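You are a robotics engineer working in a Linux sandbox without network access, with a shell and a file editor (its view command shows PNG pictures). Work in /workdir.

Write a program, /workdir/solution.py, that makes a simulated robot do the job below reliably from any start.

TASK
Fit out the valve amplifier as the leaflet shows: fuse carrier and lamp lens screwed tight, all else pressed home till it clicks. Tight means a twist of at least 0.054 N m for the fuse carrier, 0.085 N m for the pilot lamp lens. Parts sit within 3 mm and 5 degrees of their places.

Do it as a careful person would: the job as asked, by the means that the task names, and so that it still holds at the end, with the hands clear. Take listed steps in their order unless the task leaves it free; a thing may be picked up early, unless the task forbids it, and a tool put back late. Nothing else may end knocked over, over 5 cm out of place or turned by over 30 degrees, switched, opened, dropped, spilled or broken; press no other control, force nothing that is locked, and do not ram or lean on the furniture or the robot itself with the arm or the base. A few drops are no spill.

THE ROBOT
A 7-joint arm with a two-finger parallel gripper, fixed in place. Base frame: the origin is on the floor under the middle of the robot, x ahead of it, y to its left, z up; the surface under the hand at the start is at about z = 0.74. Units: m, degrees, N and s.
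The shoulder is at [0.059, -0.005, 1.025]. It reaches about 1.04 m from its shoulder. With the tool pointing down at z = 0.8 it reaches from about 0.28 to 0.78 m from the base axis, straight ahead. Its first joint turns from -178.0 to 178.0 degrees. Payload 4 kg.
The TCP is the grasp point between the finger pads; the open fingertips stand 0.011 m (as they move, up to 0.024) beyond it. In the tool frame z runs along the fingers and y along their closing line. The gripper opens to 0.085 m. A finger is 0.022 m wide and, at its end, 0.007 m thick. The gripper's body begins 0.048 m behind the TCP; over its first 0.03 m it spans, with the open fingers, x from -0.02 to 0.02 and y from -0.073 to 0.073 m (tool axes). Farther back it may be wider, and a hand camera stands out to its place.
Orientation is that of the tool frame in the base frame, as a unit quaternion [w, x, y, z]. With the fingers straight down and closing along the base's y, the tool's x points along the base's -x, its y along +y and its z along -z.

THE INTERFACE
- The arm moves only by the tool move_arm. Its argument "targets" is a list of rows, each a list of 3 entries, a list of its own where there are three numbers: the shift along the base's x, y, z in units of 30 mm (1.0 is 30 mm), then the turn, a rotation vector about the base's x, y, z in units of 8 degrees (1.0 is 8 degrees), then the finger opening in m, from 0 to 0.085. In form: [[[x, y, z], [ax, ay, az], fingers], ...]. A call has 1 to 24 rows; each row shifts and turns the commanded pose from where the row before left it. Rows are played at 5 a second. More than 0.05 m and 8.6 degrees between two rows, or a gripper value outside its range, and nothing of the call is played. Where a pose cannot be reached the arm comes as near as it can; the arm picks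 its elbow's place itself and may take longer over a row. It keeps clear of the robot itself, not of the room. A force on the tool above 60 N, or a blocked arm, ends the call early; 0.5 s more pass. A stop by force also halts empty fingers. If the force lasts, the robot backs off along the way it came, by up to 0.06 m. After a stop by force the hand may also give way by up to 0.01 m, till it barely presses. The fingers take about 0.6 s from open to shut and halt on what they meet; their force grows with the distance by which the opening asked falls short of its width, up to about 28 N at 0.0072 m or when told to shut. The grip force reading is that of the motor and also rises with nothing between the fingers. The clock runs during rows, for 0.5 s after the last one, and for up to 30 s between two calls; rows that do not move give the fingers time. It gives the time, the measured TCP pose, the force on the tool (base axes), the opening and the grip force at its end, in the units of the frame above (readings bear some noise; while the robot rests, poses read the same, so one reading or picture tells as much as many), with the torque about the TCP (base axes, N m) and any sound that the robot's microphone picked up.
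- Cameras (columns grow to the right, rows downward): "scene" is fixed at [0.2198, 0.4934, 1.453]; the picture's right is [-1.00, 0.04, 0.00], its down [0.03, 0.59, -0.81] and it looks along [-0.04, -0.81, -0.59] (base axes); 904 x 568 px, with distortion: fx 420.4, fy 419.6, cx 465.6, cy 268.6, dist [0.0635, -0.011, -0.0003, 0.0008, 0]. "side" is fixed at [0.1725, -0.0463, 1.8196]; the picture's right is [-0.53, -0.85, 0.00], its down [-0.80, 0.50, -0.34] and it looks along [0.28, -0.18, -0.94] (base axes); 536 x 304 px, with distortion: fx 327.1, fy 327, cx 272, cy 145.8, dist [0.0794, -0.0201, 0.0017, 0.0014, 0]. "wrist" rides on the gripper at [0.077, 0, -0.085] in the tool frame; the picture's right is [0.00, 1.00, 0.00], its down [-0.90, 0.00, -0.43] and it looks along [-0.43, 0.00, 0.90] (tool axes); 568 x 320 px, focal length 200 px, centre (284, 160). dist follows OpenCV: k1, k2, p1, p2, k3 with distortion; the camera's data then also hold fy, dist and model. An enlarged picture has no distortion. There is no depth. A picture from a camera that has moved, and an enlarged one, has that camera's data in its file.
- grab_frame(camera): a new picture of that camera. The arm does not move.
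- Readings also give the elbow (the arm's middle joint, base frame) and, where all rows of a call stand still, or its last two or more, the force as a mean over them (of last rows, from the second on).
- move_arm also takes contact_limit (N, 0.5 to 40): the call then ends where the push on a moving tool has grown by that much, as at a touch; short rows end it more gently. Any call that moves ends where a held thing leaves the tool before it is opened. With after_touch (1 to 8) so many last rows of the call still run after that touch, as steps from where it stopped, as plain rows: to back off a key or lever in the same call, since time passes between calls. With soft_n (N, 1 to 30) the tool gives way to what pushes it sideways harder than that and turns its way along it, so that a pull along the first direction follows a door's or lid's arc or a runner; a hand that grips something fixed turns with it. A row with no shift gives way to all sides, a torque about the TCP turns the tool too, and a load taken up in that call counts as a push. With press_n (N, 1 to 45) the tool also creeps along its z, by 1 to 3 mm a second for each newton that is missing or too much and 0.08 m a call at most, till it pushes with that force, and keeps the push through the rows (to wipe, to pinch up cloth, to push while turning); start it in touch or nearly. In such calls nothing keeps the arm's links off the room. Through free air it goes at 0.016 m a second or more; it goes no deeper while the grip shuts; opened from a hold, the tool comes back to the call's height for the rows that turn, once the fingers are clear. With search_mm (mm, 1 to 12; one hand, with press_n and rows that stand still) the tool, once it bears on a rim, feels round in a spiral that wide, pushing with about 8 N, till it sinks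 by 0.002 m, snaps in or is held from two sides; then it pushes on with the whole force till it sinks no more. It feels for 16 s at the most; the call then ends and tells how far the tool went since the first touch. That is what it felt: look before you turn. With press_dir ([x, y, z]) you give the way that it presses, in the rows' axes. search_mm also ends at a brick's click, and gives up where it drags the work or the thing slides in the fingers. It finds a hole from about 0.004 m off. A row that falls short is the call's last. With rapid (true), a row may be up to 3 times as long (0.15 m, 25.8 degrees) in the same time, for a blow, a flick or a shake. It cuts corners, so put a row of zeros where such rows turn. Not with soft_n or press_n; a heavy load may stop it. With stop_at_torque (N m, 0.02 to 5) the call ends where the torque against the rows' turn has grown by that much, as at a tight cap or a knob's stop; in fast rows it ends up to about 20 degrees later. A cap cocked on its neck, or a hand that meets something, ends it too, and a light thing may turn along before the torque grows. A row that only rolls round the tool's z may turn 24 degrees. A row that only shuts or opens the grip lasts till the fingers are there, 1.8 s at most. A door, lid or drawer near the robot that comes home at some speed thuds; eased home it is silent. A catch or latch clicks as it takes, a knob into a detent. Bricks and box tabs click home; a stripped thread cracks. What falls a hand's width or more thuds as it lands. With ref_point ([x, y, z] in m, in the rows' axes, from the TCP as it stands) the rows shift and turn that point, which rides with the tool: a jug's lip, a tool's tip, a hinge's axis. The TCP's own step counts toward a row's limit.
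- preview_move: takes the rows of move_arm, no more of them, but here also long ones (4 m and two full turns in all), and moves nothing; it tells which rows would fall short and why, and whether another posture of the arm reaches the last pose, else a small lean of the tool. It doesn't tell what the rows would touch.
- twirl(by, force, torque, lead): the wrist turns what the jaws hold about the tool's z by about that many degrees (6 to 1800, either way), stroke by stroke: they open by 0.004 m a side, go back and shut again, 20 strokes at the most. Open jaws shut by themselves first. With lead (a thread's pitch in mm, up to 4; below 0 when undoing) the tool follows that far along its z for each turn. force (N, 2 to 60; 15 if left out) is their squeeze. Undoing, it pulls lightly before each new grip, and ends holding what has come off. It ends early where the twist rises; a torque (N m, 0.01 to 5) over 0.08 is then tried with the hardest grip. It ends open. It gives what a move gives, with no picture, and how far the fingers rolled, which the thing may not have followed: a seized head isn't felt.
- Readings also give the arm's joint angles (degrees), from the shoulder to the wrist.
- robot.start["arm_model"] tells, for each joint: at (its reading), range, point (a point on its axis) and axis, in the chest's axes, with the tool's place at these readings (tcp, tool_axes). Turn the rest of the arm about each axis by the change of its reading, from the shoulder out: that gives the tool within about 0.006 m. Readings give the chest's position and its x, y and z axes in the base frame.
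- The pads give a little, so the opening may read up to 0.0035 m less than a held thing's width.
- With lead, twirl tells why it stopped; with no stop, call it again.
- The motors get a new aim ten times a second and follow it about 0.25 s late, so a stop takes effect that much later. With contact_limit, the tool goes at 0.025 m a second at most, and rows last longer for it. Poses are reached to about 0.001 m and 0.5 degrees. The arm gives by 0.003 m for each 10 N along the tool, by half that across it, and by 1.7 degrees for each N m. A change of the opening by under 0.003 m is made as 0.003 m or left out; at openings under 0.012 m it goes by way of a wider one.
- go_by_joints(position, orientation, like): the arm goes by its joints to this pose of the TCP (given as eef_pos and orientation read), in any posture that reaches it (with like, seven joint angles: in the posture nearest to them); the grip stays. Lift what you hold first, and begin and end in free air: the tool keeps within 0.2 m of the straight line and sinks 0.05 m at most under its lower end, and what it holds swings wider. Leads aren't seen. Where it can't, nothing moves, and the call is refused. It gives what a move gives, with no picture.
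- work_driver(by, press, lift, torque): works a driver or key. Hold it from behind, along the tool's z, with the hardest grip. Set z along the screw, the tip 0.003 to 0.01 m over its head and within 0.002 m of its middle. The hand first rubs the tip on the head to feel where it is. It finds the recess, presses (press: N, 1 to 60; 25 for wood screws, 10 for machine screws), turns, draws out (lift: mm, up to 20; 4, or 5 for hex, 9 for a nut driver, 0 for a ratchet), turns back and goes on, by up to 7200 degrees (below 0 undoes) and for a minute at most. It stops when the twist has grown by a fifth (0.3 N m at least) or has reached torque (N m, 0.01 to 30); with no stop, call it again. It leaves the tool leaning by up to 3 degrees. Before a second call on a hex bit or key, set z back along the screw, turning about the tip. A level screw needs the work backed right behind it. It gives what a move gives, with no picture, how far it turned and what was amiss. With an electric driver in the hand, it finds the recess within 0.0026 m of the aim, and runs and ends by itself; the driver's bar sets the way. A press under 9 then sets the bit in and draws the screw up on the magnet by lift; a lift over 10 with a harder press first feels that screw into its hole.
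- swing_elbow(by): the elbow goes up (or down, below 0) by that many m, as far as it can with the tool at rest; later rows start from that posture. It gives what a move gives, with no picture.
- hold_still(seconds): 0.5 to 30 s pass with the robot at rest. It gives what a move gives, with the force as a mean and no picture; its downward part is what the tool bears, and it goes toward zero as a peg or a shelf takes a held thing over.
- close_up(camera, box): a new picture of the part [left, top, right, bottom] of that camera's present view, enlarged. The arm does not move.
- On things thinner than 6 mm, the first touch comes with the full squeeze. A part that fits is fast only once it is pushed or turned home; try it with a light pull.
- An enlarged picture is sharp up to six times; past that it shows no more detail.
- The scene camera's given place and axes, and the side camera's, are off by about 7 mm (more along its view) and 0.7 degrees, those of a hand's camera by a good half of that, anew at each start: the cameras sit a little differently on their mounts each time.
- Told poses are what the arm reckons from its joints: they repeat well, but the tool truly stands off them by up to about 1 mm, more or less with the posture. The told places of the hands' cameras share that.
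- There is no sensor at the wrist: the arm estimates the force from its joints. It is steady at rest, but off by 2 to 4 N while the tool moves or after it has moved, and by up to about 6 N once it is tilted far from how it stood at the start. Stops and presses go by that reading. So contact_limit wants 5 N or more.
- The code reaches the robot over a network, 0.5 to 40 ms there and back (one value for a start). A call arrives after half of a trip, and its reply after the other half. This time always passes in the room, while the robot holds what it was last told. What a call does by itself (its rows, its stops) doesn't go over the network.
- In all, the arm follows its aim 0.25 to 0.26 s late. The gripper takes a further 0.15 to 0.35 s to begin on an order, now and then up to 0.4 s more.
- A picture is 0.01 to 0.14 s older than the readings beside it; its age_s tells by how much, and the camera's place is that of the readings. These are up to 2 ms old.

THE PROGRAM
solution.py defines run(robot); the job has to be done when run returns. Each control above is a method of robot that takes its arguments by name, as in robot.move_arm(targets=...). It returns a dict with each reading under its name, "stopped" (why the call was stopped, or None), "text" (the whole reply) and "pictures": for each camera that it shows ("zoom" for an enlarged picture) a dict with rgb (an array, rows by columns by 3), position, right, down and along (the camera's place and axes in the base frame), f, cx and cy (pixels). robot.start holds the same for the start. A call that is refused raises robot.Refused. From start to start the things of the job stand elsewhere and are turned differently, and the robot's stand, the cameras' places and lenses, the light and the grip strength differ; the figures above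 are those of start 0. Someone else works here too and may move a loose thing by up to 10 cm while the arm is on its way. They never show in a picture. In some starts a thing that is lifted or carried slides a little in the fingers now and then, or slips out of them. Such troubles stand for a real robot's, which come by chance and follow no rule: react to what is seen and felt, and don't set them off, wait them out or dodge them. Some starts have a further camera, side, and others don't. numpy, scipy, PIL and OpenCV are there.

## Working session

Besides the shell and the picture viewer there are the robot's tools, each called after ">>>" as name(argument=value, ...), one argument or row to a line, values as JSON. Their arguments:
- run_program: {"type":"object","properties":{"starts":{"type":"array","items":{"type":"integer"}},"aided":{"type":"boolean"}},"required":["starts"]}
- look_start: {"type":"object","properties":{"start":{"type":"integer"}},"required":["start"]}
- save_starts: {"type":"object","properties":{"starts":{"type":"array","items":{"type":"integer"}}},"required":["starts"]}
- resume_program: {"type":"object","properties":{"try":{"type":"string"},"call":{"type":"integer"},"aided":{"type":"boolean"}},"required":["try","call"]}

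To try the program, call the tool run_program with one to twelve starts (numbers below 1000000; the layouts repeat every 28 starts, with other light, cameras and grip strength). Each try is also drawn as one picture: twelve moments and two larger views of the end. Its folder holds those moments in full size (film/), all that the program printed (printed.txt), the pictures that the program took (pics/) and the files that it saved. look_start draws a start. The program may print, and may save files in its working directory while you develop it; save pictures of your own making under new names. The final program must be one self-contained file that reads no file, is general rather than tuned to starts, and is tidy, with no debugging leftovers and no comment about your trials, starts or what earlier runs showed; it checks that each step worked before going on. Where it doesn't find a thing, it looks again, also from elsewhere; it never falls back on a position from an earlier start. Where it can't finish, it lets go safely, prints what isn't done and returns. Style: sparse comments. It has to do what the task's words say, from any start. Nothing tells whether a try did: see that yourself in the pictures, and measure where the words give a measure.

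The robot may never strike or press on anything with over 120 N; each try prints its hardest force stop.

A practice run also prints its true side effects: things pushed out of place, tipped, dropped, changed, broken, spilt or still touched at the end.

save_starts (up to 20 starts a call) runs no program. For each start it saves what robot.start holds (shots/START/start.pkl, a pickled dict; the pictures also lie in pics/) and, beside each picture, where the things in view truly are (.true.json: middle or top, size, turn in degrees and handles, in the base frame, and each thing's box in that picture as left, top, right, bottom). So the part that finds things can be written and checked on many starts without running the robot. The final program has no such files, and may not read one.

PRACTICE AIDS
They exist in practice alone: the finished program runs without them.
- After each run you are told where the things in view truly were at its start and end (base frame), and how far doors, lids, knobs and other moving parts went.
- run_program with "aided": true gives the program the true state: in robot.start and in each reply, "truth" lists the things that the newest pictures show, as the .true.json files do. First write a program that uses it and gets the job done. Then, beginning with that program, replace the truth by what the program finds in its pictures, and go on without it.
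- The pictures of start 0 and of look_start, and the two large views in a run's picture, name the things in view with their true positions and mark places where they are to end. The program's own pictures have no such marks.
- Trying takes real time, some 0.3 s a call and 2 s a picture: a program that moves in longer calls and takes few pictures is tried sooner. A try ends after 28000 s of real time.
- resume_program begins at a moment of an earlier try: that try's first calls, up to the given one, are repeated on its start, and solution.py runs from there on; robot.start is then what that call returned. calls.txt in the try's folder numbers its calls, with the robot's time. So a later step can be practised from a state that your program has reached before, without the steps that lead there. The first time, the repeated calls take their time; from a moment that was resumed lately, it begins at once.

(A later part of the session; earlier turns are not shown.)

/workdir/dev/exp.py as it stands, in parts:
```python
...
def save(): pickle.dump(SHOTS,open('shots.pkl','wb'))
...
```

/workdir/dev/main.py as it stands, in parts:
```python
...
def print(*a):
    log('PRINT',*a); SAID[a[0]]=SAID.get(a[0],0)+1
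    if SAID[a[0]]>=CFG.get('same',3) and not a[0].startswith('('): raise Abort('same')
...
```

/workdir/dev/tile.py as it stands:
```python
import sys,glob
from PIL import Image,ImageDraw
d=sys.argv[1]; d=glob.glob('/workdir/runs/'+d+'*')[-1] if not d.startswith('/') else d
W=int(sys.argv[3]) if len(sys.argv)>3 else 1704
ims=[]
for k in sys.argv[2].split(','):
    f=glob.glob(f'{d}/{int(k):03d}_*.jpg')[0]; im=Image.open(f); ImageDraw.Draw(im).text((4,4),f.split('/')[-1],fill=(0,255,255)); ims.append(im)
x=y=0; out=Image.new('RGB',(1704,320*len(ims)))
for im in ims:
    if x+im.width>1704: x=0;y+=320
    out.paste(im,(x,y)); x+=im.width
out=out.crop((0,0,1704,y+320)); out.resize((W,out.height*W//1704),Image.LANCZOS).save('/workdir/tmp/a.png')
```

>>> run_program(
  starts=[6,0,8,4,12,13,3,5,7,11],
  aided=true,
)

```text
start 6: the program ran to its end; ended at 2115 s after 1088 calls; force stops 0; side effects: none; picture: runs/017_start6/film.png
truly, at the start (base frame, m): valve shield middle [0.652, -0.071, 0.754], turned 77.0 degrees; small valve middle [0.812, -0.098, 0.79], turned -135.0 degrees; valve shield middle [0.682, -0.026, 0.754], turned 105.0 degrees; small valve middle [0.765, -0.144, 0.79], turned -135.0 degrees; fluted knob middle [0.36, -0.537, 0.763], turned 118.0 degrees; valve shield middle [0.718, -0.097, 0.784], turned -135.0 degrees; black-based power valve middle [0.607, -0.196, 0.769], turned -29.0 degrees; black-based power valve middle [0.775, -0.301, 0.769], turned -78.0 degrees; small valve middle [0.718, -0.191, 0.79], turned -135.0 degrees; brown-based rectifier valve middle [0.815, -0.194, 0.804], turned -135.0 degrees; fuse carrier middle [0.492, -0.664, 0.763], turned -91.0 degrees; pilot bulb middle [0.299, -0.681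, 0.788], turned -135.0 degrees; fluted knob middle [0.193, -0.476, 0.749], turned -120.0 degrees; pilot lamp lens middle [0.25, -0.501, 0.755], turned 31.0 degrees; fluted knob middle [0.298, -0.395, 0.749], turned -149.0 degrees; fluted knob middle [0.229, -0.451, 0.749], turned 167.0 degrees
truly, at the end (base frame, m): valve shield middle [0.583, -0.401, 0.834], turned 32.0 degrees; small valve middle [0.62, -0.364, 0.833], turned -165.0 degrees; valve shield middle [0.62, -0.364, 0.834], turned 86.0 degrees; small valve middle [0.657, -0.328, 0.833], turned -121.0 degrees; fluted knob middle [0.578, -0.321, 0.816], turned 148.0 degrees; valve shield middle [0.657, -0.328, 0.834], turned -151.0 degrees; black-based power valve middle [0.543, -0.446, 0.838], turned 140.0 degrees; black-based power valve middle [0.497, -0.493, 0.838], turned 71.0 degrees; small valve middle [0.583, -0.401, 0.833], turned -92.0 degrees; brown-based rectifier valve middle [0.583, -0.512, 0.845], turned -164.0 degrees; fuse carrier middle [0.542, -0.552, 0.804], turned 20.0 degrees; fluted knob middle [0.544, -0.355, 0.816], turned -74.0 degrees; pilot lamp lens middle [0.443, -0.456, 0.819], turned 52.0 degrees; fluted knob middle [0.511, -0.389, 0.816], turned -134.0 degrees; fluted knob middle [0.612, -0.287, 0.816], turned -146.0 degrees; fluted knob middle [0.477, -0.423, 0.816], turned -25.0 degrees
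   ~~~~~^^^^^^^^^^^^^^^^^^^^^^^^^^^^^^^^^^^^^^^^^^^^^^^^^^^
  File "<string>", line 11, in print
<run_path>.Abort: same

1 open; {'fuse carrier, FUSE: no way to the seat of the fuse carrier': 1, 'small valve, ECC83 1: a small valve is not where it was': 1, 'handle, left grommets: a handle is not where it was': 1, "handle, left grommets: the handle is out of the hand's reach": 2, 'handle, right grommets: a handle is not where it was': 2, "handle, right grommets: the handle is out of the hand's reach": 4}

start 0: the program ran to its end; ended at 1394 s after 719 calls; force stops 0; side effects: none; picture: runs/017_start0/film.png
truly, at the start (base frame, m): valve shield middle [0.677, 0.015, 0.754], turned 132.0 degrees; small valve middle [0.812, -0.027, 0.79], turned -135.0 degrees; valve shield middle [0.629, -0.002, 0.754], turned 106.0 degrees; small valve middle [0.765, -0.074, 0.79], turned -135.0 degrees; fluted knob middle [0.349, -0.325, 0.749], turned 139.0 degrees; valve shield middle [0.819, 0.045, 0.763], turned 70.0 degrees; black-based power valve middle [0.823, -0.266, 0.769], turned -118.0 degrees; black-based power valve middle [0.778, -0.226, 0.769], turned -56.0 degrees; small valve middle [0.718, -0.12, 0.79], turned -135.0 degrees; brown-based rectifier valve middle [0.815, -0.123, 0.804], turned -135.0 degrees; fuse carrier middle [0.273, -0.652, 0.756], turned -41.0 degrees; pilot bulb middle [0.299, -0.61, 0.788], turned -135.0 degrees; fluted knob middle [0.169, -0.487, 0.749], turned -92.0 degrees; pilot lamp lens middle [0.214, -0.525, 0.769], turned -135.0 degrees; fluted knob middle [0.147, -0.557, 0.749], turned 1.0 degrees; fluted knob middle [0.238, -0.409, 0.749], turned -51.0 degrees
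truly, at the end (base frame, m): valve shield middle [0.657, -0.257, 0.834], turned 141.0 degrees; small valve middle [0.583, -0.33, 0.833], turned -163.0 degrees; valve shield middle [0.62, -0.293, 0.834], turned -120.0 degrees; small valve middle [0.62, -0.293, 0.833], turned -165.0 degrees; fluted knob middle [0.544, -0.284, 0.816], turned 154.0 degrees; valve shield middle [0.583, -0.33, 0.834], turned -71.0 degrees; black-based power valve middle [0.497, -0.422, 0.838], turned 87.0 degrees; black-based power valve middle [0.544, -0.375, 0.838], turned -120.0 degrees; small valve middle [0.657, -0.256, 0.834], turned -150.0 degrees; brown-based rectifier valve middle [0.582, -0.442, 0.845], turned -165.0 degrees; fuse carrier middle [0.542, -0.482, 0.804], turned 36.0 degrees; fluted knob middle [0.578, -0.25, 0.816], turned -46.0 degrees; pilot lamp lens middle [0.443, -0.385, 0.819], turned -99.0 degrees; fluted knob middle [0.511, -0.318, 0.816], turned 61.0 degrees; fluted knob middle [0.477, -0.352, 0.816], turned -37.0 degrees; fluted knob middle [0.612, -0.216, 0.816], turned 31.0 degrees
0 open; {'valve shield, ECC83 3: it does not find its way in': 1}

start 8: the program ran to its end; ended at 1351 s after 714 calls; force stops 0; side effects: none; picture: runs/017_start8/film.png
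truly, at the start (base frame, m): valve shield middle [0.713, 0.059, 0.754], turned -53.0 degrees; small valve middle [0.812, -0.027, 0.79], turned -135.0 degrees; valve shield middle [0.645, -0.011, 0.754], turned 12.0 degrees; small valve middle [0.765, -0.074, 0.79], turned -135.0 degrees; fluted knob middle [0.277, -0.382, 0.749], turned -64.0 degrees; valve shield middle [0.612, -0.023, 0.754], turned 179.0 degrees; black-based power valve middle [0.861, -0.076, 0.797], turned -135.0 degrees; black-based power valve middle [0.768, -0.17, 0.797], turned -135.0 degrees; small valve middle [0.718, -0.12, 0.79], turned -135.0 degrees; brown-based rectifier valve middle [0.815, -0.123, 0.804], turned -135.0 degrees; fuse carrier middle [0.32, -0.73, 0.749], turned -56.0 degrees; pilot bulb middle [0.299, -0.61, 0.788], turned -135.0 degrees; fluted knob middle [0.234, -0.457, 0.755], turned 142.0 degrees; pilot lamp lens middle [0.193, -0.603, 0.755], turned -74.0 degrees; fluted knob middle [0.343, -0.438, 0.763], turned 147.0 degrees; fluted knob middle [0.122, -0.487, 0.749], turned 23.0 degrees
truly, at the end (base frame, m): valve shield middle [0.657, -0.257, 0.834], turned 74.0 degrees; small valve middle [0.583, -0.33, 0.833], turned -163.0 degrees; valve shield middle [0.62, -0.294, 0.834], turned -13.0 degrees; small valve middle [0.62, -0.294, 0.833], turned -165.0 degrees; fluted knob middle [0.578, -0.251, 0.816], turned -35.0 degrees; valve shield middle [0.583, -0.33, 0.834], turned -156.0 degrees; black-based power valve middle [0.497, -0.422, 0.837], turned -150.0 degrees; black-based power valve middle [0.544, -0.376, 0.838], turned -165.0 degrees; small valve middle [0.657, -0.257, 0.833], turned -152.0 degrees; brown-based rectifier valve middle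 [0.582, -0.443, 0.845], turned -165.0 degrees; fuse carrier middle [0.542, -0.482, 0.804], turned 1.0 degrees; fluted knob middle [0.51, -0.318, 0.816], turned 76.0 degrees; pilot lamp lens middle [0.443, -0.386, 0.819], turned -7.0 degrees; fluted knob middle [0.544, -0.284, 0.816], turned 177.0 degrees; fluted knob middle [0.612, -0.217, 0.816], turned 98.0 degrees; fluted knob middle [0.476, -0.352, 0.816], turned 108.0 degrees
0 open; {'valve shield, ECC83 3: it does not find its way in': 1}

start 4: the program ran to its end; ended at 1220 s after 645 calls; force stops 0; side effects: none; picture: runs/017_start4/film.png
truly, at the start (base frame, m): valve shield middle [0.621, 0.023, 0.754], turned 120.0 degrees; small valve middle [0.812, -0.027, 0.79], turned -135.0 degrees; valve shield middle [0.67, 0.061, 0.754], turned 113.0 degrees; small valve middle [0.765, -0.074, 0.79], turned -135.0 degrees; fluted knob middle [0.206, -0.467, 0.749], turned -15.0 degrees; valve shield middle [0.642, -0.009, 0.754], turned 107.0 degrees; black-based power valve middle [1.002, -0.078, 0.755], turned 158.0 degrees; black-based power valve middle [0.677, -0.154, 0.77], turned 140.0 degrees; small valve middle [0.718, -0.12, 0.79], turned -135.0 degrees; brown-based rectifier valve middle [0.815, -0.123, 0.804], turned -135.0 degrees; fuse carrier middle [0.336, -0.743, 0.749], turned -110.0 degrees; pilot bulb middle [0.299, -0.61, 0.788], turned -135.0 degrees; fluted knob middle [0.276, -0.393, 0.749], turned -42.0 degrees; pilot lamp lens middle [0.197, -0.6, 0.755], turned -1.0 degrees; fluted knob middle [0.15, -0.549, 0.749], turned 152.0 degrees; fluted knob middle [0.346, -0.416, 0.763], turned 70.0 degrees
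truly, at the end (base frame, m): valve shield middle [0.621, 0.023, 0.754], turned 120.0 degrees; small valve middle [0.582, -0.332, 0.836], turned 69.0 degrees; valve shield middle [0.67, 0.061, 0.754], turned 113.0 degrees; small valve middle [0.62, -0.294, 0.833], turned -164.0 degrees; fluted knob middle [0.578, -0.25, 0.816], turned 31.0 degrees; valve shield middle [0.642, -0.009, 0.754], turned 107.0 degrees; black-based power valve middle [1.002, -0.078, 0.755], turned 158.0 degrees; black-based power valve middle [0.676, -0.156, 0.769], turned -144.0 degrees; small valve middle [0.657, -0.257, 0.833], turned -151.0 degrees; brown-based rectifier valve middle [0.815, -0.123, 0.804], turned -135.0 degrees; fuse carrier middle [0.542, -0.482, 0.804], turned 16.0 degrees; fluted knob middle [0.544, -0.284, 0.816], turned -11.0 degrees; pilot lamp lens middle [0.443, -0.385, 0.819], turned 81.0 degrees; fluted knob middle [0.51, -0.318, 0.816], turned -117.0 degrees; fluted knob middle [0.477, -0.352, 0.816], turned 55.0 degrees; fluted knob middle [0.612, -0.216, 0.816], turned 33.0 degrees
   ~~~~~^^^^^^^^^^^^^^^^^^^^^^^^^^^^^^^^^^^^^^^^^^^^^^^^^^^
  File "<string>", line 11, in print
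<run_path>.Abort: same

9 open; {'cream knob, dial 1: a cream knob seems to have been moved': 1, 'cream knob, dial 1: a cream knob is not where it was': 1, 'cream knob, dial 5: a cream knob seems to have been moved': 1, 'small valve, ECC83 3: it does not find its way in': 1, '(press_on)': 4, 'small valve, ECC83 3: it does not click home': 4}

start 12: the program ran to its end; ended at 1213 s after 656 calls; force stops 0; side effects: none; picture: runs/017_start12/film.png
truly, at the start (base frame, m): valve shield middle [0.6, -0.144, 0.784], turned -135.0 degrees; small valve middle [0.741, -0.098, 0.79], turned -135.0 degrees; valve shield middle [0.584, -0.013, 0.754], turned -31.0 degrees; small valve middle [0.694, -0.144, 0.79], turned -135.0 degrees; fluted knob middle [0.303, -0.518, 0.763], turned -4.0 degrees; valve shield middle [0.518, -0.121, 0.754], turned 171.0 degrees; black-based power valve middle [0.791, -0.147, 0.797], turned -135.0 degrees; black-based power valve middle [0.76, -0.353, 0.77], turned 140.0 degrees; small valve middle [0.648, -0.191, 0.79], turned -135.0 degrees; brown-based rectifier valve middle [0.928, -0.112, 0.758], turned -3.0 degrees; fuse carrier middle [0.207, -0.76, 0.749], turned -74.0 degrees; pilot bulb middle [0.228, -0.681, 0.788], turned -135.0 degrees; fluted knob middle [0.052, -0.571, 0.749], turned -92.0 degrees; pilot lamp lens middle [0.113, -0.559, 0.752], turned 35.0 degrees; fluted knob middle [0.142, -0.496, 0.749], turned -68.0 degrees; fluted knob middle [0.217, -0.381, 0.749], turned -108.0 degrees
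truly, at the end (base frame, m): valve shield middle [0.586, -0.328, 0.834], turned -151.0 degrees; small valve middle [0.513, -0.401, 0.833], turned -167.0 degrees; valve shield middle [0.513, -0.401, 0.834], turned -136.0 degrees; small valve middle [0.549, -0.364, 0.833], turned -151.0 degrees; fluted knob middle [0.44, -0.389, 0.816], turned 41.0 degrees; valve shield middle [0.549, -0.364, 0.834], turned 69.0 degrees; black-based power valve middle [0.473, -0.446, 0.838], turned -165.0 degrees; black-based power valve middle [0.426, -0.493, 0.838], turned 170.0 degrees; small valve middle [0.586, -0.328, 0.833], turned -151.0 degrees; brown-based rectifier valve middle [0.511, -0.512, 0.845], turned 6.0 degrees; fuse carrier middle [0.471, -0.552, 0.804], turned 128.0 degrees; fluted knob middle [0.474, -0.355, 0.816], turned -47.0 degrees; pilot lamp lens middle [0.373, -0.456, 0.819], turned -4.0 degrees; fluted knob middle [0.508, -0.321, 0.816], turned -23.0 degrees; fluted knob middle [0.542, -0.287, 0.816], turned -62.0 degrees; fluted knob middle [0.406, -0.423, 0.816], turned -27.0 degrees
0 open; {}

start 13: the program ran to its end; ended at 1473 s after 755 calls; force stops 0; side effects: none; picture: runs/017_start13/film.png
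truly, at the start (base frame, m): valve shield middle [0.123, 0.619, 0.754], turned 150.0 degrees; small valve middle [0.168, 0.741, 0.79], turned -45.0 degrees; valve shield middle [0.07, 0.606, 0.754], turned -139.0 degrees; small valve middle [0.215, 0.694, 0.79], turned -45.0 degrees; fluted knob middle [0.517, 0.163, 0.749], turned -74.0 degrees; valve shield middle [0.052, 0.693, 0.754], turned -110.0 degrees; black-based power valve middle [0.369, 0.711, 0.769], turned 169.0 degrees; black-based power valve middle [0.409, 0.755, 0.769], turned -169.0 degrees; small valve middle [0.262, 0.648, 0.79], turned -45.0 degrees; brown-based rectifier valve middle [0.216, 0.518, 0.762], turned 166.0 degrees; fuse carrier middle [0.816, 0.202, 0.749], turned -4.0 degrees; pilot bulb middle [0.752, 0.229, 0.788], turned -45.0 degrees; fluted knob middle [0.488, 0.202, 0.749], turned -114.0 degrees; pilot lamp lens middle [0.53, 0.22, 0.755], turned -35.0 degrees; fluted knob middle [0.593, 0.119, 0.749], turned -78.0 degrees; fluted knob middle [0.63, 0.059, 0.749], turned -104.0 degrees
truly, at the end (base frame, m): valve shield middle [0.435, 0.55, 0.834], turned -104.0 degrees; small valve middle [0.472, 0.513, 0.833], turned -76.0 degrees; valve shield middle [0.398, 0.586, 0.834], turned -161.0 degrees; small valve middle [0.398, 0.586, 0.833], turned -60.0 degrees; fluted knob middle [0.426, 0.474, 0.816], turned -44.0 degrees; valve shield middle [0.472, 0.513, 0.834], turned -72.0 degrees; black-based power valve middle [0.517, 0.473, 0.838], turned -37.0 degrees; black-based power valve middle [0.564, 0.426, 0.838], turned -81.0 degrees; small valve middle [0.435, 0.549, 0.833], turned -60.0 degrees; brown-based rectifier valve middle [0.583, 0.511, 0.845],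 turned -166.0 degrees; fuse carrier middle [0.623, 0.472, 0.804], turned -167.0 degrees; fluted knob middle [0.392, 0.508, 0.816], turned -85.0 degrees; pilot lamp lens middle [0.527, 0.373, 0.819], turned -14.0 degrees; fluted knob middle [0.46, 0.44, 0.816], turned -49.0 degrees; fluted knob middle [0.494, 0.406, 0.816], turned -59.0 degrees; fluted knob middle [0.358, 0.542, 0.816], turned -16.0 degrees
0 open; {'fuse carrier, FUSE: the fingers missed the fuse carrier': 1, 'handle, right grommets: a handle seems to have been moved': 1}

start 3: the program ran to its end; ended at 1344 s after 708 calls; force stops 0; side effects: none; picture: runs/017_start3/film.png
truly, at the start (base frame, m): valve shield middle [0.521, -0.1, 0.754], turned -129.0 degrees; small valve middle [0.741, -0.098, 0.79], turned -135.0 degrees; valve shield middle [0.62, -0.003, 0.754], turned -37.0 degrees; small valve middle [0.694, -0.144, 0.79], turned -135.0 degrees; fluted knob middle [0.261, -0.466, 0.763], turned 92.0 degrees; valve shield middle [0.583, -0.048, 0.754], turned 2.0 degrees; black-based power valve middle [0.879, -0.138, 0.762], turned 7.0 degrees; black-based power valve middle [0.697, -0.24, 0.797], turned -135.0 degrees; small valve middle [0.648, -0.191, 0.79], turned -135.0 degrees; brown-based rectifier valve middle [0.744, -0.194, 0.804], turned -135.0 degrees; fuse carrier middle [0.204, -0.743, 0.749], turned -97.0 degrees; pilot bulb middle [0.228, -0.681, 0.788], turned -135.0 degrees; fluted knob middle [0.185, -0.499, 0.749], turned -179.0 degrees; pilot lamp lens middle [0.288, -0.426, 0.769], turned 118.0 degrees; fluted knob middle [0.117, -0.526, 0.749], turned 116.0 degrees; fluted knob middle [0.204, -0.416, 0.749], turned 98.0 degrees
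truly, at the end (base frame, m): valve shield middle [0.586, -0.328, 0.834], turned 136.0 degrees; small valve middle [0.512, -0.401, 0.833], turned -166.0 degrees; valve shield middle [0.513, -0.401, 0.834], turned 161.0 degrees; small valve middle [0.586, -0.328, 0.833], turned -150.0 degrees; fluted knob middle [0.474, -0.355, 0.816], turned 108.0 degrees; valve shield middle [0.549, -0.364, 0.834], turned -138.0 degrees; black-based power valve middle [0.426, -0.493, 0.838], turned -112.0 degrees; black-based power valve middle [0.473, -0.446, 0.837], turned -165.0 degrees; small valve middle [0.549, -0.364, 0.833], turned -149.0 degrees; brown-based rectifier valve middle [0.511, -0.513, 0.845], turned -165.0 degrees; fuse carrier middle [0.472, -0.552, 0.804], turned 37.0 degrees; fluted knob middle [0.44, -0.389, 0.816], turned -163.0 degrees; pilot lamp lens middle [0.373, -0.456, 0.819], turned 125.0 degrees; fluted knob middle [0.508, -0.321, 0.816], turned 175.0 degrees; fluted knob middle [0.406, -0.423, 0.816], turned 127.0 degrees; fluted knob middle [0.542, -0.287, 0.816], turned -91.0 degrees
0 open; {'valve shield, ECC83 2: it does not find its way in': 1}

start 5: the program ran to its end; ended at 1619 s after 856 calls; force stops 0; side effects: none; picture: runs/017_start5/film.png
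truly, at the start (base frame, m): valve shield middle [0.621, 0.005, 0.754], turned -153.0 degrees; small valve middle [0.776, -0.062, 0.79], turned -135.0 degrees; valve shield middle [0.645, 0.093, 0.754], turned 116.0 degrees; small valve middle [0.73, -0.109, 0.79], turned -135.0 degrees; fluted knob middle [0.201, -0.412, 0.749], turned -43.0 degrees; valve shield middle [0.575, -0.053, 0.754], turned -11.0 degrees; black-based power valve middle [0.826, -0.112, 0.797], turned -135.0 degrees; black-based power valve middle [0.557, -0.127, 0.755], turned 153.0 degrees; small valve middle [0.683, -0.156, 0.79], turned -135.0 degrees; brown-based rectifier valve middle [0.779, -0.158, 0.804], turned -135.0 degrees; fuse carrier middle [0.241, -0.723, 0.749], turned 16.0 degrees; pilot bulb middle [0.264, -0.646, 0.788], turned -135.0 degrees; fluted knob middle [0.111, -0.582, 0.749], turned -61.0 degrees; pilot lamp lens middle [0.26, -0.397, 0.755], turned -83.0 degrees; fluted knob middle [0.163, -0.455, 0.749], turned 74.0 degrees; fluted knob middle [0.161, -0.531, 0.749], turned -29.0 degrees
truly, at the end (base frame, m): valve shield middle [0.585, -0.329, 0.834], turned 122.0 degrees; small valve middle [0.585, -0.329, 0.833], turned -165.0 degrees; valve shield middle [0.548, -0.366, 0.834], turned -134.0 degrees; small valve middle [0.548, -0.365, 0.833], turned -152.0 degrees; fluted knob middle [0.543, -0.286, 0.816], turned 1.0 degrees; valve shield middle [0.622, -0.292, 0.834], turned 132.0 degrees; black-based power valve middle [0.508, -0.411, 0.838], turned -165.0 degrees; black-based power valve middle [0.461, -0.458, 0.838], turned 129.0 degrees; small valve middle [0.622, -0.292, 0.833], turned -153.0 degrees; brown-based rectifier valve middle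 [0.546, -0.478, 0.845], turned -165.0 degrees; fuse carrier middle [0.507, -0.517, 0.804], turned 71.0 degrees; fluted knob middle [0.475, -0.354, 0.816], turned 29.0 degrees; pilot lamp lens middle [0.408, -0.421, 0.819], turned -61.0 degrees; fluted knob middle [0.509, -0.32, 0.816], turned 124.0 degrees; fluted knob middle [0.441, -0.388, 0.816], turned 0.0 degrees; fluted knob middle [0.577, -0.252, 0.816], turned 58.0 degrees
0 open; {'cream knob, dial 5: a cream knob is not where it was': 1, 'valve shield, ECC83 3: it does not find its way in': 1, 'valve shield, ECC83 3: the valve shield slipped out': 1, '(press_on)': 1}

start 7: the program ran to its end; ended at 1383 s after 740 calls; force stops 0; side effects: none; picture: runs/017_start7/film.png
truly, at the start (base frame, m): valve shield middle [0.214, 0.6, 0.784], turned -45.0 degrees; small valve middle [0.168, 0.741, 0.79], turned -45.0 degrees; valve shield middle [0.186, 0.541, 0.754], turned -86.0 degrees; small valve middle [0.215, 0.694, 0.79], turned -45.0 degrees; fluted knob middle [0.681, 0.083, 0.749], turned -45.0 degrees; valve shield middle [0.074, 0.601, 0.754], turned -14.0 degrees; black-based power valve middle [0.264, 0.53, 0.769], turned 39.0 degrees; black-based power valve middle [0.387, 0.729, 0.769], turned 106.0 degrees; small valve middle [0.262, 0.648, 0.79], turned -45.0 degrees; brown-based rectifier valve middle [0.264, 0.744, 0.804], turned -45.0 degrees; fuse carrier middle [0.794, 0.271, 0.778], turned -45.0 degrees; pilot bulb middle [0.752, 0.229, 0.788], turned -45.0 degrees; fluted knob middle [0.497, 0.303, 0.763], turned -65.0 degrees; pilot lamp lens middle [0.503, 0.2, 0.755], turned -171.0 degrees; fluted knob middle [0.622, 0.13, 0.749], turned -143.0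 degrees; fluted knob middle [0.567, 0.147, 0.749], turned 110.0 degrees
truly, at the end (base frame, m): valve shield middle [0.398, 0.586, 0.834], turned -61.0 degrees; small valve middle [0.471, 0.512, 0.833], turned -75.0 degrees; valve shield middle [0.472, 0.513, 0.834], turned 123.0 degrees; small valve middle [0.435, 0.549, 0.833], turned -63.0 degrees; fluted knob middle [0.46, 0.44, 0.816], turned -61.0 degrees; valve shield middle [0.435, 0.549, 0.834], turned -113.0 degrees; black-based power valve middle [0.563, 0.426, 0.838], turned -132.0 degrees; black-based power valve middle [0.517, 0.473, 0.838], turned -35.0 degrees; small valve middle [0.398, 0.586, 0.833], turned -60.0 degrees; brown-based rectifier valve middle [0.584, 0.511, 0.845], turned -74.0 degrees; fuse carrier middle [0.623, 0.472, 0.804], turned -6.0 degrees; fluted knob middle [0.392, 0.508, 0.816], turned -41.0 degrees; pilot lamp lens middle [0.527, 0.373, 0.819], turned -148.0 degrees; fluted knob middle [0.426, 0.474, 0.816], turned -127.0 degrees; fluted knob middle [0.493, 0.406, 0.816], turned 140.0 degrees; fluted knob middle [0.358, 0.542, 0.816], turned -10.0 degrees
0 open; {'valve shield, ECC83 2: a valve shield seems to have been moved': 1, 'valve shield, ECC83 2: a valve shield is not where it was': 1}

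start 11: the program ran to its end; ended at 1418 s after 758 calls; force stops 0; side effects: none; picture: runs/017_start11/film.png
truly, at the start (base frame, m): valve shield middle [0.615, -0.028, 0.754], turned -10.0 degrees; small valve middle [0.812, -0.027, 0.79], turned -135.0 degrees; valve shield middle [0.711, 0.127, 0.754], turned 91.0 degrees; small valve middle [0.765, -0.074, 0.79], turned -135.0 degrees; fluted knob middle [0.274, -0.405, 0.749], turned 134.0 degrees; valve shield middle [0.656, -0.095, 0.768], turned -26.0 degrees; black-based power valve middle [0.965, -0.085, 0.755], turned 32.0 degrees; black-based power valve middle [0.768, -0.17, 0.797], turned -135.0 degrees; small valve middle [0.718, -0.12, 0.79], turned -135.0 degrees; brown-based rectifier valve middle [0.815, -0.123, 0.804], turned -135.0 degrees; fuse carrier middle [0.317, -0.693, 0.757], turned -71.0 degrees; pilot bulb middle [0.299, -0.61, 0.788], turned -135.0 degrees; fluted knob middle [0.177, -0.425, 0.749], turned -52.0 degrees; pilot lamp lens middle [0.141, -0.511, 0.755], turned -30.0 degrees; fluted knob middle [0.209, -0.45, 0.749], turned -50.0 degrees; fluted knob middle [0.201, -0.601, 0.749], turned 180.0 degrees
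truly, at the end (base frame, m): valve shield middle [0.583, -0.33, 0.834], turned 116.0 degrees; small valve middle [0.583, -0.33, 0.833], turned -165.0 degrees; valve shield middle [0.656, -0.257, 0.834], turned 112.0 degrees; small valve middle [0.656, -0.257, 0.833], turned -166.0 degrees; fluted knob middle [0.544, -0.284, 0.816], turned 166.0 degrees; valve shield middle [0.62, -0.293, 0.834], turned 145.0 degrees; black-based power valve middle [0.497, -0.422, 0.838], turned 51.0 degrees; black-based power valve middle [0.543, -0.376, 0.838], turned -165.0 degrees; small valve middle [0.619, -0.293, 0.833], turned -152.0 degrees; brown-based rectifier valve middle [0.582, -0.442, 0.845], turned -165.0 degrees; fuse carrier middle [0.542, -0.482, 0.804], turned 18.0 degrees; fluted knob middle [0.51, -0.318, 0.816], turned -7.0 degrees; pilot lamp lens middle [0.443, -0.386, 0.819], turned 6.0 degrees; fluted knob middle [0.578, -0.25, 0.816], turned -4.0 degrees; fluted knob middle [0.476, -0.352, 0.816], turned -105.0 degrees; fluted knob middle [0.612, -0.216, 0.816], turned -180.0 degrees
0 open; {'valve shield, ECC83 1: it does not find its way in': 1}
```

```bash
cd /workdir && cat > dev/S <<'E'
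#!/usr/bin/env python3
# summary of a batch: final errors, in-hand errors, sounds
import sys,glob,re
for d in sorted(glob.glob(f'/workdir/runs/{sys.argv[1]}*')):
    L=open(d+'/log.txt').read().split('\n'); out=[]; seat=''
    for l in L:
        if l.startswith('== seat'): seat=l.split()[2]
        m=re.search(r'done #(\d+) err \[(.*?)\] tilt [\d.]+/(\d+)',l)
        if m:
            e=[float(x) for x in m[2].split()]; n=sum(x*x for x in e)**.5
            if n<30 and (n>1.8 or int(m[3])>2): out.append(f's{seat} done#{m[1]} {e} t{m[3]}')
        m=re.search(r'held #(\d+).*before err \[(.*?)\] tilt [\d.]+/(\d+)',l)
        if m:
            e=[float(x) for x in m[2].split()]; n=sum(x*x for x in e)**.5
            if n<30 and (n>2.5 or int(m[3])>3): out.append(f's{seat} held#{m[1]} {e} t{m[3]}')
        m=re.search(r"c(\d+) .*heard: ([^']*)",l)
        if m and m[2]!='snap': out.append(f's{seat} c{m[1]} {m[2]}')
    print(d.split('/')[-1],'search',sum('search_mm' in l for l in L),'put',sum('put at' in l for l in L),'|','; '.join(out))
E
chmod +x dev/S; dev/S 017; grep -h END runs/017*/log.txt | cut -c1-60
```

```text
017_start0 search 3 put 5 | s8 done#40 [-0.2, -1.8, 0.2] t0; s11 done#52 [-0.2, -1.8, 0.7] t0; s13 held#59 [-0.5, -0.8, 1.5] t180
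017_start11 search 2 put 3 | s2 held#16 [-0.1, 1.8, -2.9] t0; s11 done#56 [0.5, 2.1, 0.4] t0
017_start12 search 1 put 2 | s0 held#3 [1.0, -0.0, -1.0] t5; s0 done#4 [2.1, -1.4, -0.1] t0; s1 done#12 [1.9, -0.5, -0.1] t0; s2 done#18 [2.1, -1.4, 0.1] t0; s3 done#22 [2.1, -0.7, -0.4] t0; s4 done#26 [2.0, -0.8, -0.4] t0; s5 done#30 [1.9, -1.0, -0.4] t0; s6 done#34 [1.8, -1.1, -0.4] t0; s8 held#41 [1.9, -1.0, -1.3] t0; s9 done#46 [1.8, -0.2, 0.6] t0; s12 done#58 [1.8, -0.2, 0.1] t0; s13 held#61 [1.8, -0.3, -1.9] t1; s13 done#62 [2.1, -1.1, 0.1] t0; s14 held#67 [2.0, -0.6, 2.4] t1; s14 done#68 [2.5, -0.4, -0.4] t1; s15 held#71 [1.0, -1.8, 1.6] t0; s15 done#72 [2.1, -0.8, -0.4] t0
017_start13 search 0 put 2 | 
017_start3 search 1 put 2 | s12 held#54 [-0.6, -0.8, 2.0] t179
017_start4 search 1 put 1 | s1 held#7 [-1.3, -1.7, 1.4] t1; s10 held#53 [0.3, 2.2, -3.1] t179; s10 held#57 [0.2, -0.4, 0.9] t178
017_start5 search 1 put 2 | s13 held#62 [-0.2, 0.6, 3.0] t180
017_start6 search 6 put 4 | s0 held#3 [0.5, 0.6, -0.9] t5; s12 held#65 [-0.2, 2.4, -2.1] t3; s14 held#73 [-0.8, -0.3, -1.6] t4; s14 done#74 [1.7, -0.7, -0.2] t2
017_start7 search 0 put 0 | 
017_start8 search 2 put 5 | s0 done#4 [1.7, 0.6, -0.0] t0; s2 done#16 [1.7, 0.6, 0.1] t0; s3 done#20 [1.7, 0.9, -0.4] t0; s4 done#24 [1.7, 0.8, -0.4] t0; s5 done#28 [1.6, 0.8, -0.4] t0; s6 held#31 [0.4, 0.2, -0.4] t5; s10 done#50 [1.7, 0.7, -0.4] t0; s13 held#63 [0.6, 0.1, 1.8] t180; s13 done#69 [1.7, 0.7, 0.1] t0; s16 done#81 [1.8, 0.3, 0.6] t0
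END sim 1394 real 1589 calls 719 cpu 77 wait {'go_by_joints'
END sim 1418 real 1645 calls 758 cpu 82 wait {'go_by_joints'
END sim 1213 real 1416 calls 656 cpu 63 wait {'go_by_joints'
END sim 1473 real 1565 calls 755 cpu 98 wait {'go_by_joints'
END sim 1344 real 1518 calls 708 cpu 83 wait {'go_by_joints'
END sim 1220 real 1325 calls 645 cpu 66 wait {'go_by_joints'
END sim 1619 real 1792 calls 856 cpu 108 wait {'go_by_joints
END sim 2115 real 2243 calls 1088 cpu 133 wait {'go_by_joint
END sim 1383 real 1602 calls 740 cpu 87 wait {'go_by_joints'
END sim 1351 real 1656 calls 714 cpu 71 wait {'go_by_joints'
```

```bash
cd /workdir && dev/L 017_start4 "== seat 10" "END" 200 | sed 's/ J \[[^]]*\]//' | grep -v "^c[0-9]* t[0-9]* \(swing\|[0-9][0-9] \)" | head -75
```

```text
== seat 10 small valve ECC83 3 call 384 sim 779 real 782
c388 t790 2  p [-383.  -180.7  835.5] F [ 0.8  1.9 -0.8] w 34.4 
  examine #48 small valve [-390.7  -65.6  789.7] az  -50 tilt   0.0 sc 0.32 err [-0.3 -1.8 -0.8] tilt 0.0/0 moved [ 0.5 -0.8  0.7] 2
  take tilt  15 cam+ w 21 open 37 h 24 lean  15 cost 0.5 at [-387.7  -68.6  810. ]
c392 t796 1  p [-438.8 -136.   881.2] F [-1.2  1.1 -1.2] w 37.6 
c393 t799 9  p [-380.5  -75.3  847.7] F [ 0.3  0.1 -1.4] w 37.6 
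  confirm #49 region 0.34 off [-0.8 -0.8 -0.7] edge 0.27 off [0.9 0.8 0. ] err [-0.3 -1.8 -0.8] tilt 0.0/0
c395 t801 6 {'contact_limit': 8} p [-388.5  -68.   809.9] F [ 0.3 -0.7  0.2] w 37.6 
c396 t802 1  p [-388.2  -68.3  810.6] F [ 0.5 -0.4  0.3] w 20.8 
c397 t804 4  p [-388.1  -68.6  822.3] F [ 0.4  0.6 -0.8] w 20.8 
  hover [-13.1 -15.5 853.3] lean 15 az 105
  held #50 edge 0.18 foot shift [ 0.3 -1.2 -0.2] turn 0.6 | before err [ 0.3 -0.8 -0.9] tilt 0.3/1 | after err [ 0.5 -1.6 -1.1] tilt 0.8/1
c400 t810 7 {'contact_limit': 6} p [-13.5 -15.3 860.4] F [-1.   2.   0.1] w 20.8 ["stopped in row 7: touch; 
c401 t811 2  p [-13.5 -15.3 860.3] F [-0.9  0.8  2.4] w 20.8 
c402 t812 2  p [-13.5 -15.3 860. ] F [-0.8 -0.2  4.9] w 20.8 
c403 t813 2  p [-13.3 -15.5 859.3] F [-1.1 -1.3  7.3] w 20.8 
c404 t814 2  p [-13.3 -15.6 859. ] F [-1.4 -0.3  8.6] w 20.8 
c405 t815 3  p [-13.2 -15.7 859.8] F [-1.2  1.6  0.1] w 20.8 
c406 t823 4 {'press_n': 10, 'search_mm': 6} p [-12.3 -17.1 859.5] F [-0.3  0.3  5.5] w 20.8 ['the tool went since the first touch: [-0.0015, 0.0004, -0.0002]', 'stopped 
c407 t825 5  p [-12.1 -17.3 877.8] F [ 0.1  0.3 -2.2] w 20.8 
PRINT small valve, ECC83 3: it does not find its way in
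c408 t826 2  p [-12.1 -17.3 877.7] F [ 0.1  0.2 -2.1] w 20.8 
  put_down
c410 t833 9 {'contact_limit': 6} p [ 249.2 -214.9  775.9] F [-0.  -1.3  3.1] w 20.8 ["stopped in row 8: touch; 
c411 t834 2  p [ 249.2 -214.8  775.9] F [-0.1 -0.9  2.9] w 20.8 
c412 t835 1  p [ 249.2 -214.9  775.8] F [ 0.3 -0.6  2.2] w 34.4 
c413 t836 2  p [ 249.2 -214.7  775.9] F [ 0.4 -0.5  2. ] w 34.4 
c414 t838 6  p [ 250.  -188.6  805.8] F [-1.7 -0.1  1.5] w 34.4 
  put at small valve [ 249.2 -230.   761. ] az   90 tilt  55.3 sc 0.32
c415 t840 9  p [ 255.5 -186.9  867.6] F [ 0.1 -0.2  1.8] w 34.4 
c419 t847 9  p [ 306.1 -280.6  883. ] F [-0.2  0.5 -1.3] w 34.4 
  examine #51 small valve [ 250.  -225.4  748.1] az  -91 tilt  88.9 sc 0.16 err [ 0.4  3.3 -3.5] tilt 88.9/90 moved [  0.8   4.6 -13. ] 144
  take tilt  75 cam+ w 21 open 37 h 31 lean  14 cost 5.7 at [ 249.7 -234.9  768.3]
c421 t851 1  p [ 306.1 -280.6  883. ] F [-0.2  0.5 -1.3] w 37.6 
  confirm #52 region 0.50 off [-1.6 -0.9  2.9] edge 0.15 off [-1.2 -1.8  0. ] err [ 0.4  3.3 -3.5] tilt 88.9/90
c425 t862 4 {'contact_limit': 8} p [ 249.6 -234.9  768.4] F [ 0.8  0.6 -1.2] w 37.6 
c426 t864 1  p [ 249.6 -234.9  768.5] F [ 0.8  0.6 -1. ] w 21.2 
c427 t865 4  p [ 250.2 -234.4  776.3] F [ 0.4 -0.1 -2.5] w 20.8 
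  hover [-19.2 -31.6 842.4] lean 75 az 75
  held #53 edge 0.15 foot shift [-0.6 -2.2 -2.3] turn 2.8 | before err [ 0.3  2.2 -3.1] tilt 0.3/179 | after err [ 0.1  1.4 -5.4] tilt 2.5/179
c432 t877 7 {'contact_limit': 6} p [-19.6 -30.9 851.1] F [ 1.8  5.9 -2.4] w 20.8 ["stopped in row 7: touch; 
c433 t878 2  p [-19.7 -30.4 850.3] F [ 1.7  6.4 -0.5] w 20.8 
c434 t879 2  p [-19.7 -29.7 849.5] F [2.2 7.7 0.9] w 20.8 
c435 t880 2  p [-19.7 -29.  848.3] F [1.3 7.7 1.9] w 20.8 
c436 t881 2  p [-19.6 -28.2 843.9] F [ 1.   8.5 -2.1] w 20.8 
c437 t882 2  p [-19.6 -28.3 843.8] F [1.2 8.1 1.4] w 20.8 
c438 t883 2  p [-19.6 -28.2 843.4] F [1.1 6.1 3.9] w 20.8 
c439 t884 2  p [-19.6 -28.2 843.4] F [1.1 6.2 5.9] w 20.8 
c440 t885 2  p [-19.7 -28.4 843.3] F [2.5 7.2 9. ] w 20.8 
c441 t886 2  p [-19.6 -28.5 843.2] F [ 2.7  5.8 12.4] w 20.8 
c442 t886 2  p [-19.7 -28.7 843.1] F [ 3.   6.9 14.5] w 20.8 
c443 t888 2  p [-19.6 -28.8 843. ] F [ 2.1  6.2 17. ] w 20.8 
c444 t888 2  p [-19.7 -28.8 842.9] F [ 2.1  5.2 20. ] w 20.8 
c445 t889 2  p [-19.6 -29.  842.6] F [ 2.   6.1 22.3] w 20.8 
c446 t890 2  p [-19.6 -29.1 842.6] F [ 2.2  5.  25.7] w 20.8 
c447 t891 2  p [-19.6 -29.2 842.5] F [ 2.3  6.1 28.6] w 20.8 
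c448 t892 2  p [-19.5 -29.3 842.4] F [ 2.3  5.2 31.5] w 20.8 
c449 t893 2  p [-19.6 -29.4 842.3] F [ 3.   4.  34.5] w 20.8 
c450 t895 5  p [-19.3 -29.5 842.8] F [ 0.6  5.2 -1. ] w 20.8 
c451 t896 1  p [-19.5 -30.2 842.7] F [ 1.3  3.5 -2.2] w 34.4 
c452 t897 2  p [-19.6 -30.1 842.9] F [ 1.7  2.7 -2.9] w 34.4 
c453 t898 4  p [-23.7 -48.8 847.4] F [ 3.9  2.9 -4.1] w 34.4 
c455 t906 6  p [ 28.  -16.3 939.4] F [-0.8  0.6  0.4] w 34.4 
c461 t919 1  p [-57.1  -1.9 940.1] F [ 0.3  0.8 -0.7] w 34.4 
  examine #54 small valve [-13.5 -12.8 835.7] az  -91 tilt   4.1 sc 0.15 err [-0.  -0.5 -0.9] tilt 4.1/176 moved [ 0.7 -3.4  2.1] 1
PRINT (press_on)
c463 t924 5  p [-56.9  -2.1 959.6] F [ 0.3 -0.8 -2.1] w 34.4 
c464 t925 1  p [-56.9  -2.1 959.5] F [ 0.2 -0.8 -2.1] w 0.0 
  hover [-13.2 -13.5 884.2] lean 4 az 120
c466 t930 6 {'contact_limit': 6} p [-12.8 -13.6 887.9] F [1.3 0.1 1.1] w 0.0 ["stopped in row 6: touch; 
c467 t931 2  p [-12.8 -13.3 887.9] F [ 1.5 -0.2  3.6] w 0.0 
c468 t932 2  p [-12.8 -13.7 887.9] F [ 1.6 -0.2  6.1] w 0.0 
c469 t933 2  p [-12.8 -13.6 887.9] F [ 1.9 -0.6  8.9] w 0.0 
c470 t934 2  p [-12.5 -13.2 887.9] F [ 1.1 -1.1 11.2] w 0.0 
c471 t935 2  p [-12.7 -13.2 887.9] F [ 2.1 -1.3 13.6] w 0.0 
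```

```bash
cd /workdir && for s in 0 3 5 8 11; do echo "-- $s"; grep -v "^    c[0-9]" runs/017_start$s/log.txt | grep -B9 -A9 "does not find" | grep -E "examine|take|held|PRINT|put at" | cut -c1-135; done
```

```text
-- 0
  held #55 edge 0.15 foot shift [ 1.3  0.3 -2. ] turn 0.3 | before err [-0.6 -0.   2.3] tilt 0.1/1 | after err [0.6 0.3 0.3] tilt 0.4/1
  examine #57 valve shiel [-445.4 -110.8  762.2] az   -6 tilt  70.4 sc 0.42 err [ 2.  -1.9  0.9] tilt 70.4/109 moved [-0.1 -0.5  0. ] 1
  take tilt  30 cam+ w 28 open 44 h 26 lean  42 cost 1.7 at [-433.4 -114.8  777. ]
  held #59 edge 0.45 foot shift [ 1.3 -0.  -0.6] turn 0.5 | before err [-0.5 -0.8  1.5] tilt 0.3/180 | after err [ 0.5 -0.8  0.9] tilt 
PRINT valve shield, ECC83 3: it does not find its way in
  put at valve shiel [-200.1 -229.7  771.1] az -163 tilt   0.1 sc 0.42
  examine #60 valve shiel [-199.4 -230.8  769.1] az   35 tilt 180.0 sc 0.38 err [ 0.6 -1.5 -0.2] tilt 180.0/180 moved [ 0.7 -1.2 -2. ] 
  take tilt 110 cam- w 28 open 44 h 32 lean  70 cost 3.6 at [-199.4 -245.8  775.5]
  put at valve shiel [-199.6 -229.9  753.9] az  -90 tilt  90.1 sc 0.38
  examine #62 valve shiel [-199.9 -230.7  752.7] az  -90 tilt  89.8 sc 0.39 err [ 0.1 -1.4 -0.5] tilt 89.8/90 moved [-0.3 -0.9 -1.2] 0
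  take tilt  30 cam- w 28 open 44 h 32 lean  60 cost 2.1 at [-199.8 -253.3  766.5]
-- 3
  held #50 edge 0.32 foot shift [-0.   0.  -1.6] turn 0.5 | before err [0.6 0.1 1. ] tilt 0.1/0 | after err [ 0.6  0.4 -0.6] tilt 0.5/0
  examine #52 valve shiel [-311.9 -212.6  752.5] az  -43 tilt  90.6 sc 0.39 err [ 2.3 -0.8 -1.2] tilt 90.6/90 moved [ 0.8 -1.3 -1.7] 17
  take tilt  60 cam- w 28 open 44 h 45 lean  31 cost 3.8 at [-291.9 -231.3  769.9]
  held #54 edge 0.14 foot shift [ 0.1 -0.  -2. ] turn 0.1 | before err [-0.6 -0.8  2. ] tilt 0.1/179 | after err [-0.5 -0.8 -0. ] tilt 
PRINT valve shield, ECC83 2: it does not find its way in
  put at valve shiel [ 199.6 -230.1  772.2] az   64 tilt   0.3 sc 0.39
  examine #55 valve shiel [ 201.5 -229.3  769.2] az -140 tilt 180.0 sc 0.46 err [ 1.6  0.2 -0.5] tilt 180.0/180 moved [ 2.   0.9 -3. ] 
  take tilt 110 cam- w 28 open 44 h 32 lean  70 cost 3.9 at [ 216.5 -229.3  775.6]
  put at valve shiel [ 350.6 -230.1  755. ] az  -90 tilt  89.9 sc 0.46
  examine #57 valve shiel [ 358.2 -229.8  753. ] az  -90 tilt  90.0 sc 0.42 err [ 1.3 -0.3 -0.6] tilt 90.0/90 moved [ 7.6  0.4 -2. ] 0
  take tilt  30 cam- w 28 open 44 h 32 lean  60 cost 2.0 at [ 358.3 -252.4  766.7]
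-- 5
  held #58 edge 0.13 foot shift [-2.1 -7.8  1.2] turn 13.9 | before err [-0.1  1.4  0.5] tilt 0.4/0 | after err [-0.4  0.6  0.8] tilt 1
  examine #60 valve shiel [-405.9 -268.2  752.8] az  -19 tilt  89.8 sc 0.27 err [ 2.  -0.3 -1.1] tilt 89.8/90 moved [ 1.5 -1.3 -1.3] 17
  take tilt  30 cam- w 28 open 44 h 32 lean  60 cost 2.3 at [-384.6 -275.6  766.5]
  held #62 edge 0.18 foot shift [ 2.3 -2.3 -2.1] turn 2.0 | before err [-0.2  0.6  3. ] tilt 0.5/180 | after err [ 1.3 -1.   0.8] tilt 
PRINT valve shield, ECC83 3: it does not find its way in
  put at valve shiel [-299.3 -260.1  772.4] az  -35 tilt   0.1 sc 0.27
  examine #63 valve shiel [-298.1 -258.9  769.2] az  -62 tilt 180.0 sc 0.31 no truth moved [ 1.2  1.2 -3.2] 180
  take tilt 110 cam- w 28 open 44 h 32 lean  70 cost 3.7 at [-308.7 -269.5  775.6]
PRINT valve shield, ECC83 3: the valve shield slipped out
-- 8
  held #59 edge 0.14 foot shift [-1.3  4.9  0.8] turn 5.1 | before err [0.3 0.  0.3] tilt 0.4/0 | after err [-0.3  2.3  1. ] tilt 5.5/0
  examine #61 valve shiel [-239.7 -219.3  753.6] az   43 tilt  90.2 sc 0.34 err [ 2.1  1.5 -0.3] tilt 90.2/90 moved [ 11.2 -10.8  -1.2]
  take tilt  45 cam- w 28 open 44 h 27 lean  45 cost 2.8 at [-229.7 -210.1  767.9]
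  held #63 edge 0.17 foot shift [ 0.7 -1.2 -1.6] turn 0.4 | before err [0.6 0.1 1.8] tilt 0.1/180 | after err [ 1.4 -1.3  0.2] tilt 0.3
PRINT valve shield, ECC83 3: it does not find its way in
  put at valve shiel [-200.  -229.9  772.2] az   29 tilt   0.3 sc 0.34
  examine #64 valve shiel [-198.7 -229.6  769.9] az   25 tilt 180.0 sc 0.35 no truth moved [ 1.4  0.3 -2.3] 180
  take tilt 110 cam- w 28 open 44 h 32 lean  70 cost 3.6 at [-198.7 -244.5  776.4]
  put at valve shiel [-200.6 -229.4  753.4] az  -90 tilt  89.9 sc 0.35
  examine #66 valve shiel [-198.1 -229.7  753.7] az  -90 tilt  89.8 sc 0.36 err [ 1.9  0.2 -0.2] tilt 89.8/90 moved [ 2.4 -0.2  0.3] 0
  take tilt  30 cam- w 28 open 44 h 29 lean  60 cost 1.9 at [-198.2 -249.3  765.7]
-- 11
  held #48 edge 0.17 foot shift [ 0.2 -0.6 -0.2] turn 1.5 | before err [ 0.2 -0.1  0.9] tilt 0.1/0 | after err [0.2 0.  0.7] tilt 1.6/0
  examine #50 valve shiel [-427.5 -245.6  753.8] az  -44 tilt  89.5 sc 0.32 err [0.6 0.7 0.2] tilt 89.5/90 moved [-0.5 -0.2 -0.5] 2
  take tilt  30 cam- w 28 open 44 h 29 lean  59 cost 1.8 at [-413.4 -259.2  765.9]
  held #52 edge 0.29 foot shift [-0.1 -0.2 -0.4] turn 0.4 | before err [0.  0.4 0.6] tilt 0.2/1 | after err [0.1 0.4 0.1] tilt 0.4/1
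PRINT valve shield, ECC83 1: it does not find its way in
  put at valve shiel [ -99.7 -230.1  770.3] az  153 tilt   0.1 sc 0.32
  examine #53 valve shiel [ -98.2 -228.5  769.2] az   35 tilt   0.0 sc 0.36 err [ 1.   1.3 -0.4] tilt 0.0/0 moved [ 1.5  1.5 -1.1] 0
  take tilt   0 cam- w 28 open 44 h 29 lean   0 cost 0.5 at [ -98.2 -228.5  792.1]
  held #55 edge 0.10 foot shift [-0.9  3.2  0.6] turn 4.4 | before err [-0.1  0.6 -0.2] tilt 0.2/0 | after err [-0.4  1.5  0.3] tilt 4.
```

```bash
cd /workdir && python3 dev/tile.py 017_start4 51,54 1500; python3 -c "
import pickle
print(pickle.load(open('runs/017_start4/051_examine.pkl','rb'))['truth'])"
```

```text
{'name': 'small valve', 'centre': [0.243, -0.363, 0.751], 'size': [0.021, 0.021, 0.055], 'yaw': -135.0, 'tilt': 90, 'foot_top_z': [0.736, 0.765], 'c': array([ 0.24951673, -0.22872461,  0.75158952])}
```

View /workdir/tmp/a.png

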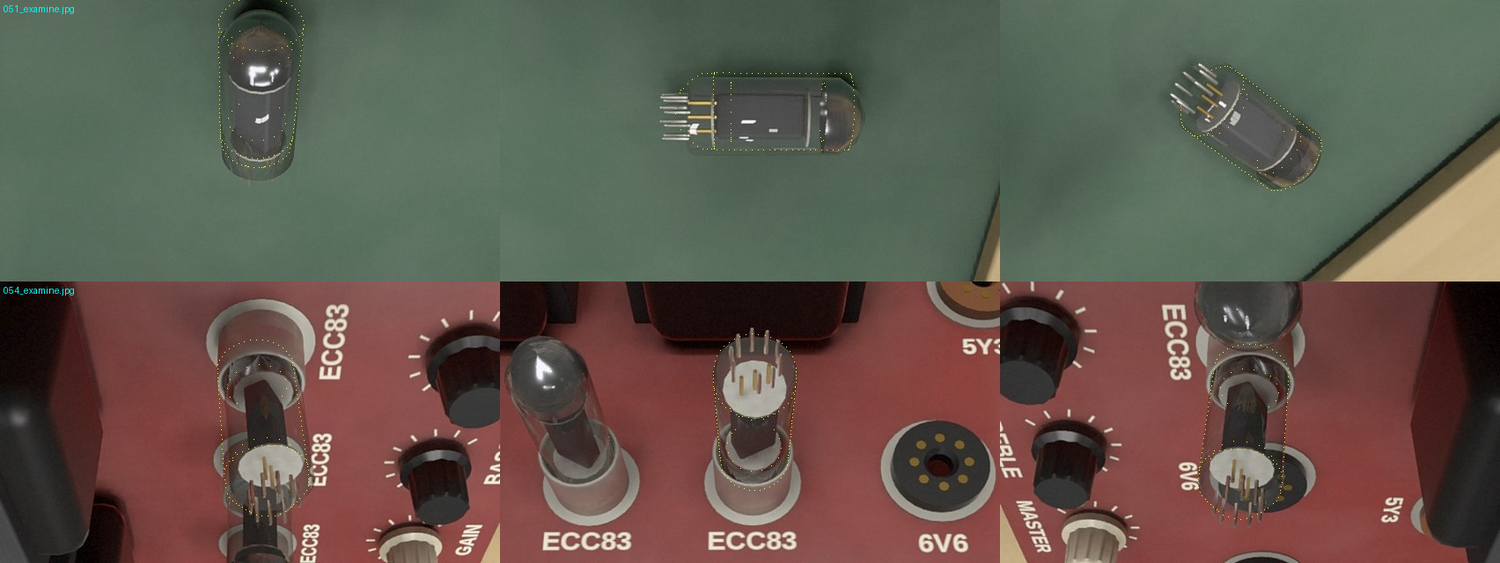

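```bash
cd /workdir && python3 - <<'E'
from PIL import Image
fs=['runs/017_start0/057_examine.jpg','runs/017_start3/052_examine.jpg','runs/017_start5/060_examine.jpg','runs/017_start8/061_examine.jpg']
im=Image.new('RGB',(1500,4*282))
for i,f in enumerate(fs): im.paste(Image.open(f).resize((1500,282)),(0,282*i))
im.save('tmp/a.png')
E
```

```text
(no output)
```

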